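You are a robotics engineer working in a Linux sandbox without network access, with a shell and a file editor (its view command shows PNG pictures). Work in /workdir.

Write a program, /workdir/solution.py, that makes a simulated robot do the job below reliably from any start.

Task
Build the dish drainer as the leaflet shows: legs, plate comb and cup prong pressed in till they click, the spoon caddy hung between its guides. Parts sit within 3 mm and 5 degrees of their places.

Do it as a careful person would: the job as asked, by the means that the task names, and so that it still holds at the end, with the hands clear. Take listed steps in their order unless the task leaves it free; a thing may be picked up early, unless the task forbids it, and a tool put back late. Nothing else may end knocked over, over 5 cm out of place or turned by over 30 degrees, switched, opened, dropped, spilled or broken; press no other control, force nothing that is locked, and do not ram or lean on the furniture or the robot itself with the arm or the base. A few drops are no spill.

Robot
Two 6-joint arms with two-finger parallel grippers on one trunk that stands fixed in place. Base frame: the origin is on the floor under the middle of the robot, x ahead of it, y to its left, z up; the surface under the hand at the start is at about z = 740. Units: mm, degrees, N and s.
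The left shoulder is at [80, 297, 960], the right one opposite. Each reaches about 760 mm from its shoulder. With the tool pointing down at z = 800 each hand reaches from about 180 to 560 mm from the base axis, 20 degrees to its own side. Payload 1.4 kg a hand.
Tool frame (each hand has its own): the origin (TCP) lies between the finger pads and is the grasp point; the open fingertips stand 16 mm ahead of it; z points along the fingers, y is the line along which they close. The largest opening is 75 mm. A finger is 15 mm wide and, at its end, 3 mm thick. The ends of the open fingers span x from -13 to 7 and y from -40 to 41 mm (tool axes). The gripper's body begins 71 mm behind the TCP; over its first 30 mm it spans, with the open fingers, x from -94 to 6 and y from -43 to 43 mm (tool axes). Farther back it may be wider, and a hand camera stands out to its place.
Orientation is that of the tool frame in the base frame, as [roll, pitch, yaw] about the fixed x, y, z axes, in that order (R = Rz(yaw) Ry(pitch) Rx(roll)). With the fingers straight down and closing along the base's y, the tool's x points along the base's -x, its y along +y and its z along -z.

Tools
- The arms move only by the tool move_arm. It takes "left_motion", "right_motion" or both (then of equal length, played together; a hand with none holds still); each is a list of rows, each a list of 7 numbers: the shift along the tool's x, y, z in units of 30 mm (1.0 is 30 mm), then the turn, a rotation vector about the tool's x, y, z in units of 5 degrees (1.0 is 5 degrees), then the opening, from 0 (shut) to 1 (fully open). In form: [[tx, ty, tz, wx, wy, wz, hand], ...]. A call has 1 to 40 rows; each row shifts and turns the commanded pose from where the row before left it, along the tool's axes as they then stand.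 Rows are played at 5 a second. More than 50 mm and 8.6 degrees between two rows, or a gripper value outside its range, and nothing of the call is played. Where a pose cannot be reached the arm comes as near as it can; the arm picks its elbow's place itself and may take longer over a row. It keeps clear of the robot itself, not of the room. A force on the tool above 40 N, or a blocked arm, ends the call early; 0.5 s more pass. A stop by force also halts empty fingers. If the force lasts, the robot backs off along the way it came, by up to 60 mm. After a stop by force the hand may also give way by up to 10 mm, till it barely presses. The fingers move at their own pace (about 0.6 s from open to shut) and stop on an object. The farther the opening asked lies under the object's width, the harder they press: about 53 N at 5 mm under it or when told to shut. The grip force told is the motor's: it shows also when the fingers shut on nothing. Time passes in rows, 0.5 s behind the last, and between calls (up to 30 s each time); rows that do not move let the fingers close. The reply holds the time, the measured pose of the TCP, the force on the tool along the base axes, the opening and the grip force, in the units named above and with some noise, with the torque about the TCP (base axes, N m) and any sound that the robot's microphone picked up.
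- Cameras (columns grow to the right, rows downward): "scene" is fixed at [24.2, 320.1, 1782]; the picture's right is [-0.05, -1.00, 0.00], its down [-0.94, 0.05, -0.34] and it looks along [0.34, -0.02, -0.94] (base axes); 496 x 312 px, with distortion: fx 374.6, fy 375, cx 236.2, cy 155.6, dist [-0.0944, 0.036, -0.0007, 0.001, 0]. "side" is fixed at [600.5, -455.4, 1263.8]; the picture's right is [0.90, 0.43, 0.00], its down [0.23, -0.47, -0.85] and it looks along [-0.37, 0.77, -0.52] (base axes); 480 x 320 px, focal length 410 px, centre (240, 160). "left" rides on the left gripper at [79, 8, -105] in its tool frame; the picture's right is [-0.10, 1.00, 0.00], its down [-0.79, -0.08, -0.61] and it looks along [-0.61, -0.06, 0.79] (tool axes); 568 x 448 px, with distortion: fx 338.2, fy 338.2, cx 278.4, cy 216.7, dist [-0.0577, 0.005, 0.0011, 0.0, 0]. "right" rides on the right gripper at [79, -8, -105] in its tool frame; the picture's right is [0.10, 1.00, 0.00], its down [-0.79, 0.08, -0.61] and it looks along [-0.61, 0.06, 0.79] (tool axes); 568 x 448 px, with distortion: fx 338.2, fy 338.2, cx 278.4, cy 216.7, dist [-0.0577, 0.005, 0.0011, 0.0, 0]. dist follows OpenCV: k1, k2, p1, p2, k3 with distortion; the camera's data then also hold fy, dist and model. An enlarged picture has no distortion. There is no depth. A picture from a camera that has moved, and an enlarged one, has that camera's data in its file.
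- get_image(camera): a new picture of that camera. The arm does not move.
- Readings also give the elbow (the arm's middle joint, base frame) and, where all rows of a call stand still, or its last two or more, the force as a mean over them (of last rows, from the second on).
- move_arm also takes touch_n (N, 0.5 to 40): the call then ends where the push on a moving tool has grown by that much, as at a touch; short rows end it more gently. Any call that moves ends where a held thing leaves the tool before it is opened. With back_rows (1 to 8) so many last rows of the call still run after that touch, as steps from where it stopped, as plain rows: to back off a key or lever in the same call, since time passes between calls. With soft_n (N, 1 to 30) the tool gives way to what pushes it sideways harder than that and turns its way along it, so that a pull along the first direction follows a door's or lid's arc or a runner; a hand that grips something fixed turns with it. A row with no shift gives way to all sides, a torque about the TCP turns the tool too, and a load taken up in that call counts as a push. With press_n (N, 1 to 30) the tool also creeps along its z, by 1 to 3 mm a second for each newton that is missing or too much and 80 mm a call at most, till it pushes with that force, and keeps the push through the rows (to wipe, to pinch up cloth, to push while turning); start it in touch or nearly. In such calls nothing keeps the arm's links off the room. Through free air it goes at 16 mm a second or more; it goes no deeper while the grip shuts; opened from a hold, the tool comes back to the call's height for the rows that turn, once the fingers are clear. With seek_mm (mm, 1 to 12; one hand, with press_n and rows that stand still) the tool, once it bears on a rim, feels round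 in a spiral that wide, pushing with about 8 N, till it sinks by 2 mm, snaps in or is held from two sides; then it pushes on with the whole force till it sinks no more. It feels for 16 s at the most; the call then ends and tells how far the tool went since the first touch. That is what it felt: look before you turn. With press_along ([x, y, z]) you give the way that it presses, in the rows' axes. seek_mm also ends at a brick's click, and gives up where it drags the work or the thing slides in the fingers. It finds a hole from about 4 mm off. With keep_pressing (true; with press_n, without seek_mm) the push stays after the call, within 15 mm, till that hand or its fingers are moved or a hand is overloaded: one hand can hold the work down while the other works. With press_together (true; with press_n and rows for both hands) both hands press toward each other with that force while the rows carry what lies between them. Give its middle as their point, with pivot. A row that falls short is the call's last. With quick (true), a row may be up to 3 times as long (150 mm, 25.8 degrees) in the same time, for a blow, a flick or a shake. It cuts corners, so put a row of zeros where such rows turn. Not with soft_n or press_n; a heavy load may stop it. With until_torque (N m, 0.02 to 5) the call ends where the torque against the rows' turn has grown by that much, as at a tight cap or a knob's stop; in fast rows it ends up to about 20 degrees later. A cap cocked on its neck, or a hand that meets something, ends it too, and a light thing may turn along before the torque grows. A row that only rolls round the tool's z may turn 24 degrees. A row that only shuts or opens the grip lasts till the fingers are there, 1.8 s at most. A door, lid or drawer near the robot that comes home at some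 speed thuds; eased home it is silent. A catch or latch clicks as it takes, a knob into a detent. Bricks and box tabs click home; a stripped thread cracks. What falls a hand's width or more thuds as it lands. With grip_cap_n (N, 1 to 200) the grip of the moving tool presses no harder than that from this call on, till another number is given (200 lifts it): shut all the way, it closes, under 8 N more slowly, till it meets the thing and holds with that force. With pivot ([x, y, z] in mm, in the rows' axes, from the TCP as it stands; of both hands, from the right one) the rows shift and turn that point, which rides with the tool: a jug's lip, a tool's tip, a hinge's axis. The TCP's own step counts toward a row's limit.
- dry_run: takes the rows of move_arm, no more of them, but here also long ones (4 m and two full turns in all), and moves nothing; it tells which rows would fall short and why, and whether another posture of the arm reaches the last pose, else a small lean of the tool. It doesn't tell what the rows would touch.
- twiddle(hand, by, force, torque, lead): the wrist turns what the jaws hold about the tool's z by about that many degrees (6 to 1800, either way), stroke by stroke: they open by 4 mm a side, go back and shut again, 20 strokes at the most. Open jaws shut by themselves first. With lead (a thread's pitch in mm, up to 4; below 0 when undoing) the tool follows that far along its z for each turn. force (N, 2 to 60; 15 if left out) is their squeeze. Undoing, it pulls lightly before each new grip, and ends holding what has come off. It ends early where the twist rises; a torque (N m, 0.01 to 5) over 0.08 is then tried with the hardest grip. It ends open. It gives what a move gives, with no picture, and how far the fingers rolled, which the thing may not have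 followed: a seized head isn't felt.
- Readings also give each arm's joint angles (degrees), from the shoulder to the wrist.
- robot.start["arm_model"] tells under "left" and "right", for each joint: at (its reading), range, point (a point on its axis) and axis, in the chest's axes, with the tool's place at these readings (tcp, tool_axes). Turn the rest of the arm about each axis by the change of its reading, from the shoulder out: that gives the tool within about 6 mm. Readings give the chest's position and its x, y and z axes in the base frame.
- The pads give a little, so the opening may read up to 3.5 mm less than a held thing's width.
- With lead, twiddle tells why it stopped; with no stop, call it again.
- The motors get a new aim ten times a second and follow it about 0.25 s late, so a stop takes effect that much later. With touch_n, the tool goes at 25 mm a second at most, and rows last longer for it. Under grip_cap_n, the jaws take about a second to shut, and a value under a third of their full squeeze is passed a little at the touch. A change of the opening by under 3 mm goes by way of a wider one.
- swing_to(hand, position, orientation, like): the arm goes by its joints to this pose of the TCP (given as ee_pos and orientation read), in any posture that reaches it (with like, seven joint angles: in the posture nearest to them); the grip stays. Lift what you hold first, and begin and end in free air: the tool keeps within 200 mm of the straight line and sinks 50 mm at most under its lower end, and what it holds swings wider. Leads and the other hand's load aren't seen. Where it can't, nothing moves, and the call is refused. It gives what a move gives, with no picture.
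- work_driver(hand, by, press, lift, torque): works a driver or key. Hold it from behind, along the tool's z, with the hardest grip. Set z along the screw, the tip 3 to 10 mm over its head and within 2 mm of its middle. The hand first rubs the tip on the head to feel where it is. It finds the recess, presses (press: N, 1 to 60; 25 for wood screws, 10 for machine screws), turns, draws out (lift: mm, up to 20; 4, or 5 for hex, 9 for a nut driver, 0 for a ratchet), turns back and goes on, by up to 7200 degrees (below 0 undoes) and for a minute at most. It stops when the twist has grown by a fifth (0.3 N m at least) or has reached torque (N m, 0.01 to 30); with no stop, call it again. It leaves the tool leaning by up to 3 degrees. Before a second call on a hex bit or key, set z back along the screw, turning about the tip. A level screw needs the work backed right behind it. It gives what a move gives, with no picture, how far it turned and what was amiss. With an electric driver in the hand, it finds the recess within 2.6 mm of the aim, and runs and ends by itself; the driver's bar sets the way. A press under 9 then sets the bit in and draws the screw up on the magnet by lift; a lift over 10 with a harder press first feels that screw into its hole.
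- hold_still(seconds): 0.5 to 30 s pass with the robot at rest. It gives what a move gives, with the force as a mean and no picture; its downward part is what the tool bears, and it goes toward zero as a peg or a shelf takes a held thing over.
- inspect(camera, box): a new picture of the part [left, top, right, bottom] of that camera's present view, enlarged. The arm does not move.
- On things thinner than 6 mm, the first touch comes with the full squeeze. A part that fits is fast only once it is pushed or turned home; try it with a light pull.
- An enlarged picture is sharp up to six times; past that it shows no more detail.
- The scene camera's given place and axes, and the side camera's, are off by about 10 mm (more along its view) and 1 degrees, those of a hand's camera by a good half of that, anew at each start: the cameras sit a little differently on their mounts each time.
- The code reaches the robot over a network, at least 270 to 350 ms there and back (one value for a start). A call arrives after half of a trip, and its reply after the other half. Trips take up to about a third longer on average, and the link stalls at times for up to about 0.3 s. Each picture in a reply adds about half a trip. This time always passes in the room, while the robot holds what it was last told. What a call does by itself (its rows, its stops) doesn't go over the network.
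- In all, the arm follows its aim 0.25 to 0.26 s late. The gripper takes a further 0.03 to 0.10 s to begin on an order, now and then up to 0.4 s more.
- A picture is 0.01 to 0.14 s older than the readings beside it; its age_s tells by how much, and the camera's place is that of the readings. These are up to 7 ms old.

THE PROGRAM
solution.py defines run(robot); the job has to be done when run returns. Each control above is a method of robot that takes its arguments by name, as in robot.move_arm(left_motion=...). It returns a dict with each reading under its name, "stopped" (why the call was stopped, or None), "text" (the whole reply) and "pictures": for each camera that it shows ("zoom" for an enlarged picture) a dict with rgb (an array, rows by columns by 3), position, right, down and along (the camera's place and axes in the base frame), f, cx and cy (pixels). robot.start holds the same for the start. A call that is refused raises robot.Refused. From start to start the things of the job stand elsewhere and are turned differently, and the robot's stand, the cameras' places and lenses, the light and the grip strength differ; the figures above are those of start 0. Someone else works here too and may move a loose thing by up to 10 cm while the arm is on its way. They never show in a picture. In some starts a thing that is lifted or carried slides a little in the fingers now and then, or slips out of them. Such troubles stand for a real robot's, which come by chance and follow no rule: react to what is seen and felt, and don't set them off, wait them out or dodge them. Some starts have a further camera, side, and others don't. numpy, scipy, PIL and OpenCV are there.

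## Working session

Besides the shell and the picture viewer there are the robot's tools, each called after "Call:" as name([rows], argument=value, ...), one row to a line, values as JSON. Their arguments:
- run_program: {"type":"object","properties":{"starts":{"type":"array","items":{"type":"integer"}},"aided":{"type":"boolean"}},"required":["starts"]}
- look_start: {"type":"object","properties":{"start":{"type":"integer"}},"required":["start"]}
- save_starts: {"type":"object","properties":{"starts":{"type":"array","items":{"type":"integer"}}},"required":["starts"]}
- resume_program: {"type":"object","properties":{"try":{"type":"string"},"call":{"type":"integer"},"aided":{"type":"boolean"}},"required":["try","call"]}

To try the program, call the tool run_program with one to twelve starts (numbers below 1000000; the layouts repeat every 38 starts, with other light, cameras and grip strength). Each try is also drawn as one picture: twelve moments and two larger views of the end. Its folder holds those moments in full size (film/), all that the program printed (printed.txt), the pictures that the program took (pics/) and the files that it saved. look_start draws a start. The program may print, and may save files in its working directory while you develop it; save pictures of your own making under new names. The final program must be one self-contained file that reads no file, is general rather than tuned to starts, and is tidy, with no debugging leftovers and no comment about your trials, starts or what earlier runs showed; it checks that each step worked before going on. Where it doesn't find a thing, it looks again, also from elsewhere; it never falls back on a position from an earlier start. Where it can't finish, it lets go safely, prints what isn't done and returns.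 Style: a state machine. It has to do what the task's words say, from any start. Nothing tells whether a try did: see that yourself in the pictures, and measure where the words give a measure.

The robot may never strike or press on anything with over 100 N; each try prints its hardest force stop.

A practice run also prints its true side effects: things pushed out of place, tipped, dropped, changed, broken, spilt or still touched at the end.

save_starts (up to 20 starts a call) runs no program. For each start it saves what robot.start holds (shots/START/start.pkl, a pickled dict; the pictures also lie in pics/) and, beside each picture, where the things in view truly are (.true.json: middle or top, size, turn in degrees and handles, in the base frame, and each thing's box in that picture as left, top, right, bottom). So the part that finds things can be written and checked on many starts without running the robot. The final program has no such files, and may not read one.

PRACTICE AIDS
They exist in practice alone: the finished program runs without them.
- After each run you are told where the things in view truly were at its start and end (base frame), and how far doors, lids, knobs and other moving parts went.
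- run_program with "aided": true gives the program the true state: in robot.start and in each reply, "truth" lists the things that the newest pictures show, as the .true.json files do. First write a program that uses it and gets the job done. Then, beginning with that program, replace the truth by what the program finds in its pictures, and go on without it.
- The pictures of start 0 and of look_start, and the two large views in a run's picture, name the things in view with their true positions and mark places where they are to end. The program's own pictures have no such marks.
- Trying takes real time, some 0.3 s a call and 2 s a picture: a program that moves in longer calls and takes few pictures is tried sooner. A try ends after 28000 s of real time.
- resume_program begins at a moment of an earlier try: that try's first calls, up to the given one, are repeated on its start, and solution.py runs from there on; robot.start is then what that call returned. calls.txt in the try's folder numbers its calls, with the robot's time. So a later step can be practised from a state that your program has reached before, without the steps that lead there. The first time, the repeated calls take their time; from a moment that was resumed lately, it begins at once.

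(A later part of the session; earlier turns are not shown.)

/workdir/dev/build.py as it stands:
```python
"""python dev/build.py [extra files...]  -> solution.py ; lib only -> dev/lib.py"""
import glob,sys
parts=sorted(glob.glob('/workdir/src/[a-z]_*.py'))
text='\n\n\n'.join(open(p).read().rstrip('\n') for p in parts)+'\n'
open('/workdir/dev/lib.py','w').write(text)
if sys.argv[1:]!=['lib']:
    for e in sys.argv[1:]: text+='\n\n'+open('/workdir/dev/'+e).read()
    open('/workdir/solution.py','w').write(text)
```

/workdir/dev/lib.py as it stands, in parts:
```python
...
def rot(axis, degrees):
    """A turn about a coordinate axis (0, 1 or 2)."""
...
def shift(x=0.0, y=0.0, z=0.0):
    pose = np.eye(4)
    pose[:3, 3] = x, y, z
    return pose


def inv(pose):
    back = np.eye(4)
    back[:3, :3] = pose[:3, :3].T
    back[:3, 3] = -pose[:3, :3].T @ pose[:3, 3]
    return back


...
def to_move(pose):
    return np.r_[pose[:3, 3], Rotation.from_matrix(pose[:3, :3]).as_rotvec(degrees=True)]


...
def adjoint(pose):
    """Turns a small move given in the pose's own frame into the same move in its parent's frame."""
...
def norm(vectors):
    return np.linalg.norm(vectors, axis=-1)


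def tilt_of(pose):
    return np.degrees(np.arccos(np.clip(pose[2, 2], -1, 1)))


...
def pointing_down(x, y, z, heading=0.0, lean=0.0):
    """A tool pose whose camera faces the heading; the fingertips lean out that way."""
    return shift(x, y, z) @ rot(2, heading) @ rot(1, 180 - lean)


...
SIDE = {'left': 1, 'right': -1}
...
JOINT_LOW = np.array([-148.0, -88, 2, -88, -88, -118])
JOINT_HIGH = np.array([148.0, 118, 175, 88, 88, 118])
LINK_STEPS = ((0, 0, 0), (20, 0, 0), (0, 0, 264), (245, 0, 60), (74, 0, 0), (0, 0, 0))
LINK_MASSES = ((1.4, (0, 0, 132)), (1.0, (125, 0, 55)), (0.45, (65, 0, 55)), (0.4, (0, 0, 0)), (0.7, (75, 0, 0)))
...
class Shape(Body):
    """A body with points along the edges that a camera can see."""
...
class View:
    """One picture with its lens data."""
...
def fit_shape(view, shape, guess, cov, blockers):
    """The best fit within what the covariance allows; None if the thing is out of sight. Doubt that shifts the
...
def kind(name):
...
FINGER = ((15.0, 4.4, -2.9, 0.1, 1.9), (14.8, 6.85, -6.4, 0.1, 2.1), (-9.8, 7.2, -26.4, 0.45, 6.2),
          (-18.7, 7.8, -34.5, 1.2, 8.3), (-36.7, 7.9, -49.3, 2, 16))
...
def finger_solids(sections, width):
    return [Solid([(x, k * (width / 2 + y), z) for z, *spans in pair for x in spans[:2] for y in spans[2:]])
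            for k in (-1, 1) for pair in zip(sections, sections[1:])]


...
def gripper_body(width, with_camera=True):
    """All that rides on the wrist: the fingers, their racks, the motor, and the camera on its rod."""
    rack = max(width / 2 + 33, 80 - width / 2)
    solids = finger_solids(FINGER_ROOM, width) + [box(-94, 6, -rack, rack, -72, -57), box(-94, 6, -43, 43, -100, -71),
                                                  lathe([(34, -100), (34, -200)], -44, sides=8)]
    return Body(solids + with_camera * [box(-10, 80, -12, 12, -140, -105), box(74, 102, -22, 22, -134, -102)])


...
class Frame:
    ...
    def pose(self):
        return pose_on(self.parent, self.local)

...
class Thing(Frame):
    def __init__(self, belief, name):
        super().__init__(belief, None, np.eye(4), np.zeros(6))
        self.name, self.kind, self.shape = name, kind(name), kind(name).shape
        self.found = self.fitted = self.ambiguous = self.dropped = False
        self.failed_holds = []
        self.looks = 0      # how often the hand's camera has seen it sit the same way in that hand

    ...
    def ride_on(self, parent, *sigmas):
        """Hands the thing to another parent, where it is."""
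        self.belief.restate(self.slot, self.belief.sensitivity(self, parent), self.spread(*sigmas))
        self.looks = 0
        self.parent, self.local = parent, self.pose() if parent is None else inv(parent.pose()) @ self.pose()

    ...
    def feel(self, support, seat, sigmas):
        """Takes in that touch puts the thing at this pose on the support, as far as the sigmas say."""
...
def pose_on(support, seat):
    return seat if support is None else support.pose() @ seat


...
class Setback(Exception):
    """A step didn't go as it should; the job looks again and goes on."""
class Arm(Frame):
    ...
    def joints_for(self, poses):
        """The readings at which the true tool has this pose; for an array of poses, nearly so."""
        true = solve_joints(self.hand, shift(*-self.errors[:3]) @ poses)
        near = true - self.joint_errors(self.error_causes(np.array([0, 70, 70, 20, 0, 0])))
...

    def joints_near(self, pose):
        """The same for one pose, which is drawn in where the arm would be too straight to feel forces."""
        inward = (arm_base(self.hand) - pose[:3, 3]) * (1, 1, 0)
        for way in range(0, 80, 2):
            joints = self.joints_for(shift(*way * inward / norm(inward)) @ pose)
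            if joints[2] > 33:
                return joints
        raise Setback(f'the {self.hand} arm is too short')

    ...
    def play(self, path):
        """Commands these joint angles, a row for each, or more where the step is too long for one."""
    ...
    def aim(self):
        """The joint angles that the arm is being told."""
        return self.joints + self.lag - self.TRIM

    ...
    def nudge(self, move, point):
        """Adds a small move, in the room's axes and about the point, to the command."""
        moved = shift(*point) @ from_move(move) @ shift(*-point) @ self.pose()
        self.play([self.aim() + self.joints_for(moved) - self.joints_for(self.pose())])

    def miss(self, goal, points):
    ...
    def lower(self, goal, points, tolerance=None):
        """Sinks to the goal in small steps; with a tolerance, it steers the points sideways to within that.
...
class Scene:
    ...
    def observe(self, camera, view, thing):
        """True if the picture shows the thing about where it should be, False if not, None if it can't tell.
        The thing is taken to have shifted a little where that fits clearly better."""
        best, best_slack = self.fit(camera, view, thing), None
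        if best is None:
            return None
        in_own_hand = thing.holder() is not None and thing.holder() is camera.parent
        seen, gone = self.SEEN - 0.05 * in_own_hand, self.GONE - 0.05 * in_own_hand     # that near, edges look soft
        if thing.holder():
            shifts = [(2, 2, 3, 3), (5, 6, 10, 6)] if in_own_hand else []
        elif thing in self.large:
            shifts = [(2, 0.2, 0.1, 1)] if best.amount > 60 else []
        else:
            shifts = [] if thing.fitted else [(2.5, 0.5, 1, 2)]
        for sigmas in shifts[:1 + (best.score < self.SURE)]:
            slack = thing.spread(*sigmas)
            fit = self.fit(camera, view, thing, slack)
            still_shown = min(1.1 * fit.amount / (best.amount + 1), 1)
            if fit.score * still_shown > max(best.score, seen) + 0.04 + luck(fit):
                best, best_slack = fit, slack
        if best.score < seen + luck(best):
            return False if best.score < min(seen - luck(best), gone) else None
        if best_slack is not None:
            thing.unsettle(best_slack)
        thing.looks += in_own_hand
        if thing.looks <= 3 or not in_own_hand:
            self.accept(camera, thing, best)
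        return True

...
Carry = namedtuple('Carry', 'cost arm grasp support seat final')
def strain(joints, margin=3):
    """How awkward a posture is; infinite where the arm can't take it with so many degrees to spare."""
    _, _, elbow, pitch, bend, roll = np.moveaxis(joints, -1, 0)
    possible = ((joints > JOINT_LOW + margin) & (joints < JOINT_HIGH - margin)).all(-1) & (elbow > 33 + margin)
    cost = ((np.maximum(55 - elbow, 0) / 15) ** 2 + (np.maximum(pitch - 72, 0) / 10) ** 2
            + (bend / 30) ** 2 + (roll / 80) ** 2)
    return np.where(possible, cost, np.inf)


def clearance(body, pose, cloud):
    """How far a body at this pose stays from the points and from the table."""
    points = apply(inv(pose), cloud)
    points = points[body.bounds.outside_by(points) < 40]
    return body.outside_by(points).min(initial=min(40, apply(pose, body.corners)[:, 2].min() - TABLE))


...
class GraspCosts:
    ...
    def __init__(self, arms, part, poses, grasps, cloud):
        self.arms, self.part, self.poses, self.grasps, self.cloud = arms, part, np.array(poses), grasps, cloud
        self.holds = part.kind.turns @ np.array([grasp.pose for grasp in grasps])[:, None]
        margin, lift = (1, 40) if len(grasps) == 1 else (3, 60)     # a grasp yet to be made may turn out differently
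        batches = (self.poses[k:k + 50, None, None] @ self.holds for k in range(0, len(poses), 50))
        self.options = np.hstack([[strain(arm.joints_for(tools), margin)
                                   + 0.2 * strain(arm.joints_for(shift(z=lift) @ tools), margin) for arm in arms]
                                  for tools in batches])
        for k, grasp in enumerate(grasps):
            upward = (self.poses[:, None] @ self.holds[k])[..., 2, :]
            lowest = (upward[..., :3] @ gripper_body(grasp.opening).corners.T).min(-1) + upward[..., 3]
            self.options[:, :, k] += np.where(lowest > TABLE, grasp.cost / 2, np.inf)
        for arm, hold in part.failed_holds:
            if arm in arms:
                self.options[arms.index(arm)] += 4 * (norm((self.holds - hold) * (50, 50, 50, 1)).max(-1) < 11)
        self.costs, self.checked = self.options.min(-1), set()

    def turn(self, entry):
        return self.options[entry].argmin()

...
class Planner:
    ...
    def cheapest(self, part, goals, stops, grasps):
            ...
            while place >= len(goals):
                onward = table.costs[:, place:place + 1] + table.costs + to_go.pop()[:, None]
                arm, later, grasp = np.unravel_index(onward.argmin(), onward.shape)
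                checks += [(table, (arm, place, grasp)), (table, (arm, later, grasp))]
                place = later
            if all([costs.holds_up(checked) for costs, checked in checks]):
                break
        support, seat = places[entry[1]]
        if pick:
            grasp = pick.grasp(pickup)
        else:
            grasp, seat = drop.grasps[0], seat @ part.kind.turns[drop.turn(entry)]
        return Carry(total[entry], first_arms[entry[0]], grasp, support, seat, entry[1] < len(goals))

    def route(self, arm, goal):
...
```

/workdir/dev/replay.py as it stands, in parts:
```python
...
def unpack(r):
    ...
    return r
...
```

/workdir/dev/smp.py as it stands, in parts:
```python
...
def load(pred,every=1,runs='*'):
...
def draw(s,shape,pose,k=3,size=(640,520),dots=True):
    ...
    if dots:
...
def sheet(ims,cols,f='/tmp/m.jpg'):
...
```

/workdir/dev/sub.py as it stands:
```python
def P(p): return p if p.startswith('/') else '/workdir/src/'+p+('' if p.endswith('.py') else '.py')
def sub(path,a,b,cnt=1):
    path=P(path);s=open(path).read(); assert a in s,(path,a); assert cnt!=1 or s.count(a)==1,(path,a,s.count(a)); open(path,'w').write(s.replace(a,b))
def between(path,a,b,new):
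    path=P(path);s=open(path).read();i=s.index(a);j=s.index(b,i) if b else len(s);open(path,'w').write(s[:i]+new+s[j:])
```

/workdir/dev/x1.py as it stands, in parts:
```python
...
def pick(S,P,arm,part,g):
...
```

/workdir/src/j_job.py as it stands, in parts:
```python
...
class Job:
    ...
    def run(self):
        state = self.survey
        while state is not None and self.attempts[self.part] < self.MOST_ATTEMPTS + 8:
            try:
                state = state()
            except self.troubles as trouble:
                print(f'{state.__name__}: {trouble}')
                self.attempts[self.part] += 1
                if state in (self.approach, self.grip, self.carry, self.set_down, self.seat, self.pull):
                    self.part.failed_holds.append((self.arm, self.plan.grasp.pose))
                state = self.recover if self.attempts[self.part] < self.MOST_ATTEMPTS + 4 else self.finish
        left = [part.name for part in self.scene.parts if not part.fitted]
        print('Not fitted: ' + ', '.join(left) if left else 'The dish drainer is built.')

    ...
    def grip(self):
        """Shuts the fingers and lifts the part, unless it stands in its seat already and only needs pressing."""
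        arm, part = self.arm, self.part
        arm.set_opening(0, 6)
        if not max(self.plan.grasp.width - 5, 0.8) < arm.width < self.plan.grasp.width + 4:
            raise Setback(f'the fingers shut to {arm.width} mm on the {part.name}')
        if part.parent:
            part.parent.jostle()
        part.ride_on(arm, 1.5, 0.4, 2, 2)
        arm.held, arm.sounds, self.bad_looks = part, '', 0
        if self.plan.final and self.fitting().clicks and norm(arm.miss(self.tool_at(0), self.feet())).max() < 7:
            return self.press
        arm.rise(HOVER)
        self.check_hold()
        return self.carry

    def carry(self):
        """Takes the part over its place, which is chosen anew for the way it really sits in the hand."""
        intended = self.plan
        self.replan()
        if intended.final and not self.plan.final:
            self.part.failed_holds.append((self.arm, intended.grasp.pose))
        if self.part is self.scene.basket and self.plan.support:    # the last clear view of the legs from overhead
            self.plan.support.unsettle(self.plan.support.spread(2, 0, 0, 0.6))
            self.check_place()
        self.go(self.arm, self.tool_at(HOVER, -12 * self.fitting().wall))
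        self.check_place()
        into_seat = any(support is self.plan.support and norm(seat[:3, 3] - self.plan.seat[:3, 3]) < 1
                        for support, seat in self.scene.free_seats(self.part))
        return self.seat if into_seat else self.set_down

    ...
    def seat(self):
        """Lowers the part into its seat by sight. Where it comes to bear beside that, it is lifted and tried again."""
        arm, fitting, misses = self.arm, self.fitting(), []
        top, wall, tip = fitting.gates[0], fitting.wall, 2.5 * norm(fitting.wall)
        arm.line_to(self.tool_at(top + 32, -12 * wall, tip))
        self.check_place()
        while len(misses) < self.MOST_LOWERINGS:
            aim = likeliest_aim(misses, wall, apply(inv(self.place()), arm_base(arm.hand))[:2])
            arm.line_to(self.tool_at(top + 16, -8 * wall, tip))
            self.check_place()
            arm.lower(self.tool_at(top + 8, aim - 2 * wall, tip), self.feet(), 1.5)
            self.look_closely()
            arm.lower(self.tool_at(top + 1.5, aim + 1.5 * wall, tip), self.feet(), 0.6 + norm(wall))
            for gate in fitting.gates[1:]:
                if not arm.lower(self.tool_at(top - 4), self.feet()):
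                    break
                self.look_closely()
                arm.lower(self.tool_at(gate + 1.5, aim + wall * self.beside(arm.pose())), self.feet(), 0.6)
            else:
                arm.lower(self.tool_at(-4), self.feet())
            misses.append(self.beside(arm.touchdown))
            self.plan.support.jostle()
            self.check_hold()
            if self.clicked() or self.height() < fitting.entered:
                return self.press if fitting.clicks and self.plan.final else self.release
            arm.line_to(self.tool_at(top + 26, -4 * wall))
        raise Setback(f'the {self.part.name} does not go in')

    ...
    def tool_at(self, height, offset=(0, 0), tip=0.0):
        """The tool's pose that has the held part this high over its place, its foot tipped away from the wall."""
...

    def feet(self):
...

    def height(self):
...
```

View /tmp/m.jpg

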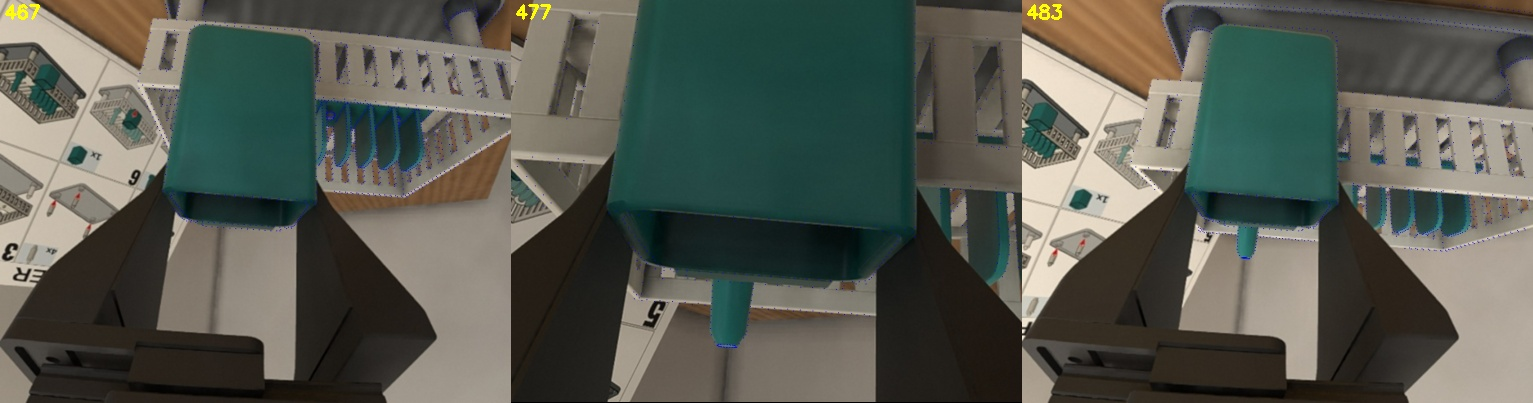

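```bash
cd /workdir/dev; cat > a_.py <<'E'
import pickle,glob
from lib import *
np.set_printoptions(precision=1,suppress=True,linewidth=200)
yaw=lambda T:np.degrees(np.arctan2(T[1,0],T[0,0]))
w=lambda a:(a+90)%180-90
for f in sorted(glob.glob('/tmp/smp/*.pkl')):
    S,B,P=pickle.load(open(f,'rb'));del P;d=pickle.load(open('../runs/%s/rec.pkl'%f[9:-4],'rb'));L=d['log'];st=d['start'];C={}
    for h in SIDE:
        T=shift(*st[h+'_ee_pos']);T[:3,:3]=Rotation.from_euler('xyz',st[h+'_orientation'],degrees=True).as_matrix();C[h]=inv(T)@View(st['pictures'][h]).told
    for name in('caddy','comb'):
      k=0
      for s in S:
        if s['name']!=name or s['cam']=='scene': continue
        k=k+1 if s['held'] else 0
        if k==4:
            b=[x for x in S if x['call']==s['call'] and x['name']=='basket'];tr={t['name'].split()[-1]:t for t in L[s['call']-1][2]['truth']}
            if not b or name not in tr or 'basket' not in tr: continue
            G=inv(C[s['cam']]@s['pose']);y=G[:3,1]
            print(f[-6:-4],name,s['cam'],'yaw vs pads %.1f roll %.1f'%(-((np.degrees(np.arctan2(y[1],y[0]))+45)%90-45),np.degrees(np.arcsin(y[2]))),'lean %.0f'%(180-tilt_of(G)),G[:3,3],'yaw err vs truth %.1f'%w(yaw(s['world'])-yaw(b[0]['world'])-tr[name]['yaw']+tr['basket']['yaw']))
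E
python a_.py | sort -k2,2; python - <<'E'
import pickle
L=pickle.load(open('/workdir/runs/027_start111/rec.pkl','rb'))['log']
for i in (465,467,477,483,491,498,505,513): print(i,[(t['name'][-6:],t['centre'],t['yaw']) for t in L[i-1][2]['truth'] if t['name'][-5:] in('caddy','asket')])
E
```

```text
72 caddy right yaw vs pads -1.1 roll 0.9 lean 35 [ -3.  -20.4  65.3] yaw err vs truth -1.0
74 caddy left yaw vs pads 0.2 roll 0.8 lean 23 [  1.6 -12.7  58. ] yaw err vs truth 1.0
81 caddy left yaw vs pads 0.2 roll 0.7 lean 28 [ 4.  -0.  61.1] yaw err vs truth 0.8
82 caddy left yaw vs pads 0.5 roll -1.3 lean 26 [-25.8 -20.9  69.8] yaw err vs truth -0.1
83 caddy left yaw vs pads 0.2 roll 0.4 lean 7 [-3.1 -5.2 56.5] yaw err vs truth 0.2
84 caddy right yaw vs pads 1.0 roll -0.2 lean 29 [  4.  -10.1  72.6] yaw err vs truth 1.0
87 caddy left yaw vs pads -0.2 roll -0.7 lean 1 [ 2.7  2.4 69.2] yaw err vs truth 0.3
88 caddy left yaw vs pads -0.6 roll 0.2 lean 0 [ -0.2 -13.6  61.9] yaw err vs truth 0.2
89 caddy right yaw vs pads 0.3 roll 1.0 lean 9 [ -0.5 -13.8  68.8] yaw err vs truth 1.1
90 caddy left yaw vs pads -0.3 roll -0.1 lean 3 [ 2.8 -9.1 66.4] yaw err vs truth 0.2
90 caddy right yaw vs pads -0.2 roll 0.2 lean 7 [ -0.9 -13.3  65.6] yaw err vs truth 0.5
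91 caddy left yaw vs pads -0.3 roll 0.5 lean 23 [-29.2  -3.1  62.1] yaw err vs truth 0.0
92 caddy left yaw vs pads -0.4 roll -0.4 lean 35 [ 7.7  9.4 59.6] yaw err vs truth -1.1
72 comb right yaw vs pads 0.1 roll 0.0 lean 41 [ 4.4 -3.8 45.6] yaw err vs truth -0.0
74 comb right yaw vs pads -0.4 roll 0.5 lean 45 [ 3.4 -4.  44.6] yaw err vs truth -0.0
81 comb left yaw vs pads 0.0 roll -0.2 lean 40 [ 4.6  5.2 42. ] yaw err vs truth 0.0
82 comb left yaw vs pads -0.1 roll -0.1 lean 24 [13.   2.6 44.8] yaw err vs truth -0.1
83 comb left yaw vs pads -0.1 roll 0.2 lean 19 [-3.  -4.3 40.6] yaw err vs truth -0.1
84 comb left yaw vs pads 0.3 roll -0.2 lean 9 [ 0.5 -4.6 53.8] yaw err vs truth -0.1
87 comb left yaw vs pads 0.1 roll -0.2 lean 45 [ 2.9  8.9 44.7] yaw err vs truth 0.2
88 comb left yaw vs pads -0.3 roll -0.1 lean 56 [-0.2 -8.1 52.7] yaw err vs truth 0.1
89 comb right yaw vs pads 0.3 roll 0.2 lean 50 [-9.  -0.  33.1] yaw err vs truth 1.0
90 comb left yaw vs pads -0.0 roll -0.0 lean 46 [ 2.9 -0.8 47.6] yaw err vs truth 0.1
91 comb right yaw vs pads 0.2 roll -0.5 lean 35 [-6.2 -9.5 38.4] yaw err vs truth -0.1
92 comb left yaw vs pads 0.0 roll -0.8 lean 35 [-16.5   7.5  33.3] yaw err vs truth -0.2
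465 [('basket', [536.0, 188.0, 844.0], -33.0), (' caddy', [522.0, -271.0, 866.0], 5.0)]
467 [('basket', [536.0, 188.0, 844.0], -33.0), (' caddy', [518.0, 48.0, 924.0], -37.0)]
477 [('basket', [536.0, 188.0, 844.0], -33.0), (' caddy', [524.0, 59.0, 863.0], -38.0)]
483 [('basket', [543.0, 195.0, 844.0], -33.0), (' caddy', [533.0, 67.0, 859.0], -37.0)]
491 [('basket', [543.0, 195.0, 844.0], -33.0), (' caddy', [533.0, 66.0, 862.0], -37.0)]
498 [('basket', [549.0, 202.0, 844.0], -32.0), (' caddy', [540.0, 73.0, 859.0], -37.0)]
505 [('basket', [549.0, 202.0, 844.0], -32.0), (' caddy', [538.0, 71.0, 862.0], -36.0)]
513 [('basket', [551.0, 205.0, 844.0], -32.0), (' caddy', [544.0, 76.0, 860.0], -36.0)]
```

```bash
cd /workdir/dev; cat > a_.py <<'E'
from smp import *
from replay import unpack
d=pickle.load(open('../runs/027_start111/rec.pkl','rb'));L=d['log'];st=d['start'];h='right'
T=shift(*st[h+'_ee_pos']);T[:3,:3]=Rotation.from_euler('xyz',st[h+'_orientation'],degrees=True).as_matrix();C=inv(T)@View(st['pictures'][h]).told
sh=kind('caddy').shape;ims=[]
for i in (465,467,477):
    v=View(list(unpack(L[i-1][2])['pictures'].values())[0]);g=pointing_down(0,-4,65,90,35)
    if i==465:
        f=fit_shape(v,Shape(finger_solids(FINGER,55.1),1.5,True),inv(C),np.diag(np.square([5,5,6,.3,.3,.3])),());C=inv(f.pose);print(f.score)
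    bl=[(gripper_body(55,False),inv(C),.5)];A=adjoint(shift(z=50))
    for y in (-4,-2,0,2,4,6):
        p=inv(C)@inv(g)@rot(2,y);f=fit_shape(v,sh,p,A@np.diag(np.square([2,2,2,2,2,.01]))@A.T,bl)
        print(i,y,'%.2f'%f.score,to_move(shift(z=-65)@inv(p)@f.pose@shift(z=65)),'yaw sigma %.2f'%np.sqrt(np.linalg.inv(f.information+np.eye(6)/25)[5,5]))
        if y in(0,4) and i==477: ims.append(draw(dict(view=v,bl=bl),sh,f.pose))
sheet(ims,2)
E
python a_.py
```

```text
0.3752616375356301
465 -4 0.43 [ 0.56 -0.06 -2.1  -0.19  0.    0.  ] yaw sigma 1.00
465 -2 0.46 [ 0.13 -0.11 -2.18  0.   -0.   -0.  ] yaw sigma 1.03
465 0 0.42 [-0.95  1.84 -2.59  0.27 -0.47 -0.  ] yaw sigma 0.68
465 2 0.45 [-0.82  0.27 -2.24  0.09  0.05  0.  ] yaw sigma 0.83
465 4 0.45 [-1.3   0.34 -2.16 -0.01  0.03  0.  ] yaw sigma 0.99
465 6 0.46 [-1.67  0.16 -2.06 -0.1   0.19  0.  ] yaw sigma 1.04
467 -4 0.46 [ 0.13  0.9  -2.46  0.23 -0.69  0.  ] yaw sigma 0.66
467 -2 0.44 [ 0.12 -0.09 -2.16 -0.18  0.1   0.  ] yaw sigma 0.87
467 0 0.47 [-0.34 -0.26 -2.2  -0.13  0.14  0.  ] yaw sigma 0.71
467 2 0.49 [-0.8  -0.59 -2.09 -0.27  0.23  0.  ] yaw sigma 0.59
467 4 0.48 [-1.22 -0.5  -2.03 -0.41  0.42 -0.  ] yaw sigma 0.69
467 6 0.47 [-1.67  0.07 -2.04 -0.32  0.34  0.  ] yaw sigma 0.69
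477 -4 0.53 [ 0.61 -0.94 -1.85  0.19 -0.28  0.  ] yaw sigma 0.55
477 -2 0.53 [ 0.32 -0.2  -2.18  0.18 -0.01  0.  ] yaw sigma 0.66
477 0 0.52 [-0.14  0.07 -2.33  0.15  0.19  0.  ] yaw sigma 0.58
477 2 0.51 [-0.82 -0.85 -2.01  0.13  0.23 -0.  ] yaw sigma 0.56
477 4 0.50 [-1.06 -0.12 -2.12  0.09  0.25 -0.  ] yaw sigma 0.62
477 6 0.47 [-1.52 -0.24 -1.87  0.04  0.32  0.  ] yaw sigma 0.75
```

View /tmp/m.jpg

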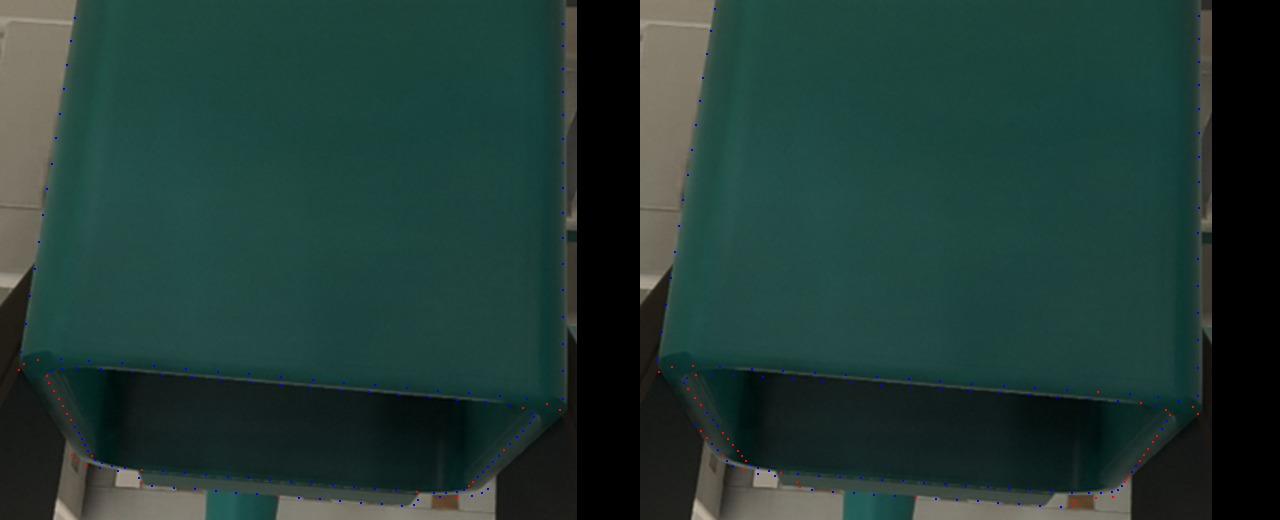

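```bash
cd /workdir/dev; cat > e_.py <<'E'
from sub import *
sub('j_job','''        part.ride_on(arm, 1.5, 0.4, 2, 2)
''','''        part.ride_on(arm, 1.5, 0.4, 2, 2)
        if part.name in ('comb', 'caddy'):      # the pads turn their flat sides square
            part.feel(arm, inv(self.plan.grasp.pose), (30, 30, 30, 30, 30, 0.25))
''')
sub('g_scene','shifts = [(2, 2, 3, 3), (5, 6, 10, 6)] if in_own_hand else []','shifts = [(2, 2, 3, 0.5), (5, 6, 10, 1)] if in_own_hand else []')
sub('j_job','''                if not arm.lower(self.tool_at(top - 4), self.feet()):
''','''                if self.height() > top + 5 or not arm.lower(self.tool_at(top - 4), self.feet()):
''')
sub('f_arm','''        self.play([self.aim() + self.joints_for(moved) - self.joints_for(self.pose())])
''','''        step = self.joints_for(moved) - self.joints_for(self.pose())
        if self.joints[2] + step[2] < LEAST_ELBOW - 2.5:
            raise Setback(f'the {self.hand} arm is too short')
        self.play([self.aim() + step])
''')
sub('f_arm','if joints[2] > 33:','if joints[2] > LEAST_ELBOW:')
sub('f_arm','which is drawn in where the arm would be too straight to feel forces.','which is drawn in where the arm would be too straight.')
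sub('i_plan','''    possible = ((joints > JOINT_LOW + margin) & (joints < JOINT_HIGH - margin)).all(-1) & (elbow > 33 + margin)
''','''    possible = ((joints > JOINT_LOW + margin) & (joints < JOINT_HIGH - margin)).all(-1) & (elbow > LEAST_ELBOW + margin)
''')
sub('a_geometry','''LINK_STEPS =''','''LEAST_ELBOW = 33.0      # a straighter arm can't feel forces
LINK_STEPS =''')
between('i_plan','        margin, lift = (1, 40)','        for k, grasp in enumerate','''        batches = (self.poses[k:k + 50, None, None] @ self.holds for k in range(0, len(poses), 50))
        self.options = np.hstack([[self.effort(arm, tools) for arm in arms] for tools in batches])
''')
between('i_plan','        for arm, hold in part.failed_holds','        self.costs, self.checked','')
sub('i_plan','''    def turn(self, entry):''','''    def effort(self, arm, tools):
        """The strain at these tool poses and above them. A hold that has failed costs more, most of all for the place
        that it was meant for. A grasp yet to be made may turn out differently, so it needs more to spare."""
        margin, lift = (1, 40) if len(self.grasps) == 1 else (3, 60)
        cost = strain(arm.joints_for(tools), margin) + 0.2 * strain(arm.joints_for(shift(z=lift) @ tools), margin)
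        return cost + sum(2 * much_alike(self.holds, carry.grasp.pose)
                          + 4 * much_alike(tools, pose_on(carry.support, carry.seat) @ carry.grasp.pose)
                          for carry in self.part.failed_carries if carry.arm is arm)

    def turn(self, entry):''')
sub('i_plan','''def clearance(''','''def much_alike(poses, pose):
    return norm((poses - pose) * (50, 50, 50, 1)).max(-1) < 11


def clearance(''')
sub('e_belief','self.failed_holds = []','self.failed_carries = []')
sub('j_job','self.part.failed_holds.append((self.arm, self.plan.grasp.pose))','self.part.failed_carries.append(self.plan)')
sub('j_job','self.part.failed_holds.append((self.arm, intended.grasp.pose))','self.part.failed_carries.append(intended)')
sub('i_plan','''        if pick:
            grasp = pick.grasp(pickup)
        else:
            grasp, seat = drop.grasps[0], seat @ part.kind.turns[drop.turn(entry)]
        return Carry(total[entry], first_arms[entry[0]], grasp, support, seat, entry[1] < len(goals))
''','''        grasp = pick.grasp(pickup) if pick else drop.grasps[0]
        seat = seat @ drop.grasp(entry).pose @ inv(grasp.pose)
        return Carry(total[entry], first_arms[entry[0]], grasp, support, seat, entry[1] < len(goals))
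''')
E
python e_.py; grep -n "tool_at(0), self.feet())).max() < 7" ../src/j_job.py; cat > a_.py <<'E'
import pickle,glob
out=[]
for f in sorted(glob.glob('../runs/02[3-7]*/rec.pkl')):
    L=pickle.load(open(f,'rb'))['log']
    e=[r[h+'_joint angles'][3] for n,k,r in L if n=='move_arm' and isinstance(r,dict) for h in('left','right') if len(k.get(h+'_motion',[]))==1]
    out.append((min(e),f[8:-8]))
print(sorted(out)[:8])
E
python a_.py
```

```text
146:        if self.plan.final and self.fitting().clicks and norm(arm.miss(self.tool_at(0), self.feet())).max() < 7:
[(24.7, '027_start111'), (34.2, '026_start67'), (34.8, '023_start72'), (34.9, '023_start70'), (37.5, '024_start92'), (40.2, '026_start107'), (41.2, '023_start79'), (41.6, '027_start112')]
```

```bash
cd /workdir/dev; cat > e_.py <<'E'
from sub import *
sub('j_job','''        if part.name in ('comb', 'caddy'):      # the pads turn their flat sides square
''','''        if part is self.scene.caddy:    # from so near its turn hardly shows, but the pads set it square
''')
E
python e_.py; python build.py dbg.py; timeout 500 python t_plan.py > /tmp/plan3.txt; diff <(sed 's/ [0-9]*s$//' /tmp/plan2.txt) <(sed 's/ [0-9]*s$//' /tmp/plan3.txt) | head; awk 'length>120{print FILENAME":"FNR}' ../src/*.py
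```

```text
6c6
< 5 leg l0/19, leg l0/19, leg l0/19, leg l0/19, bas l3/3, com l6/4, pro l4/19, cad r10/55@table l1/55
---
> 5 leg l0/19, leg l0/19, leg l0/19, leg l0/19, bas l3/3, com l6/4, pro l4/19, cad r11/55@table l2/55
```

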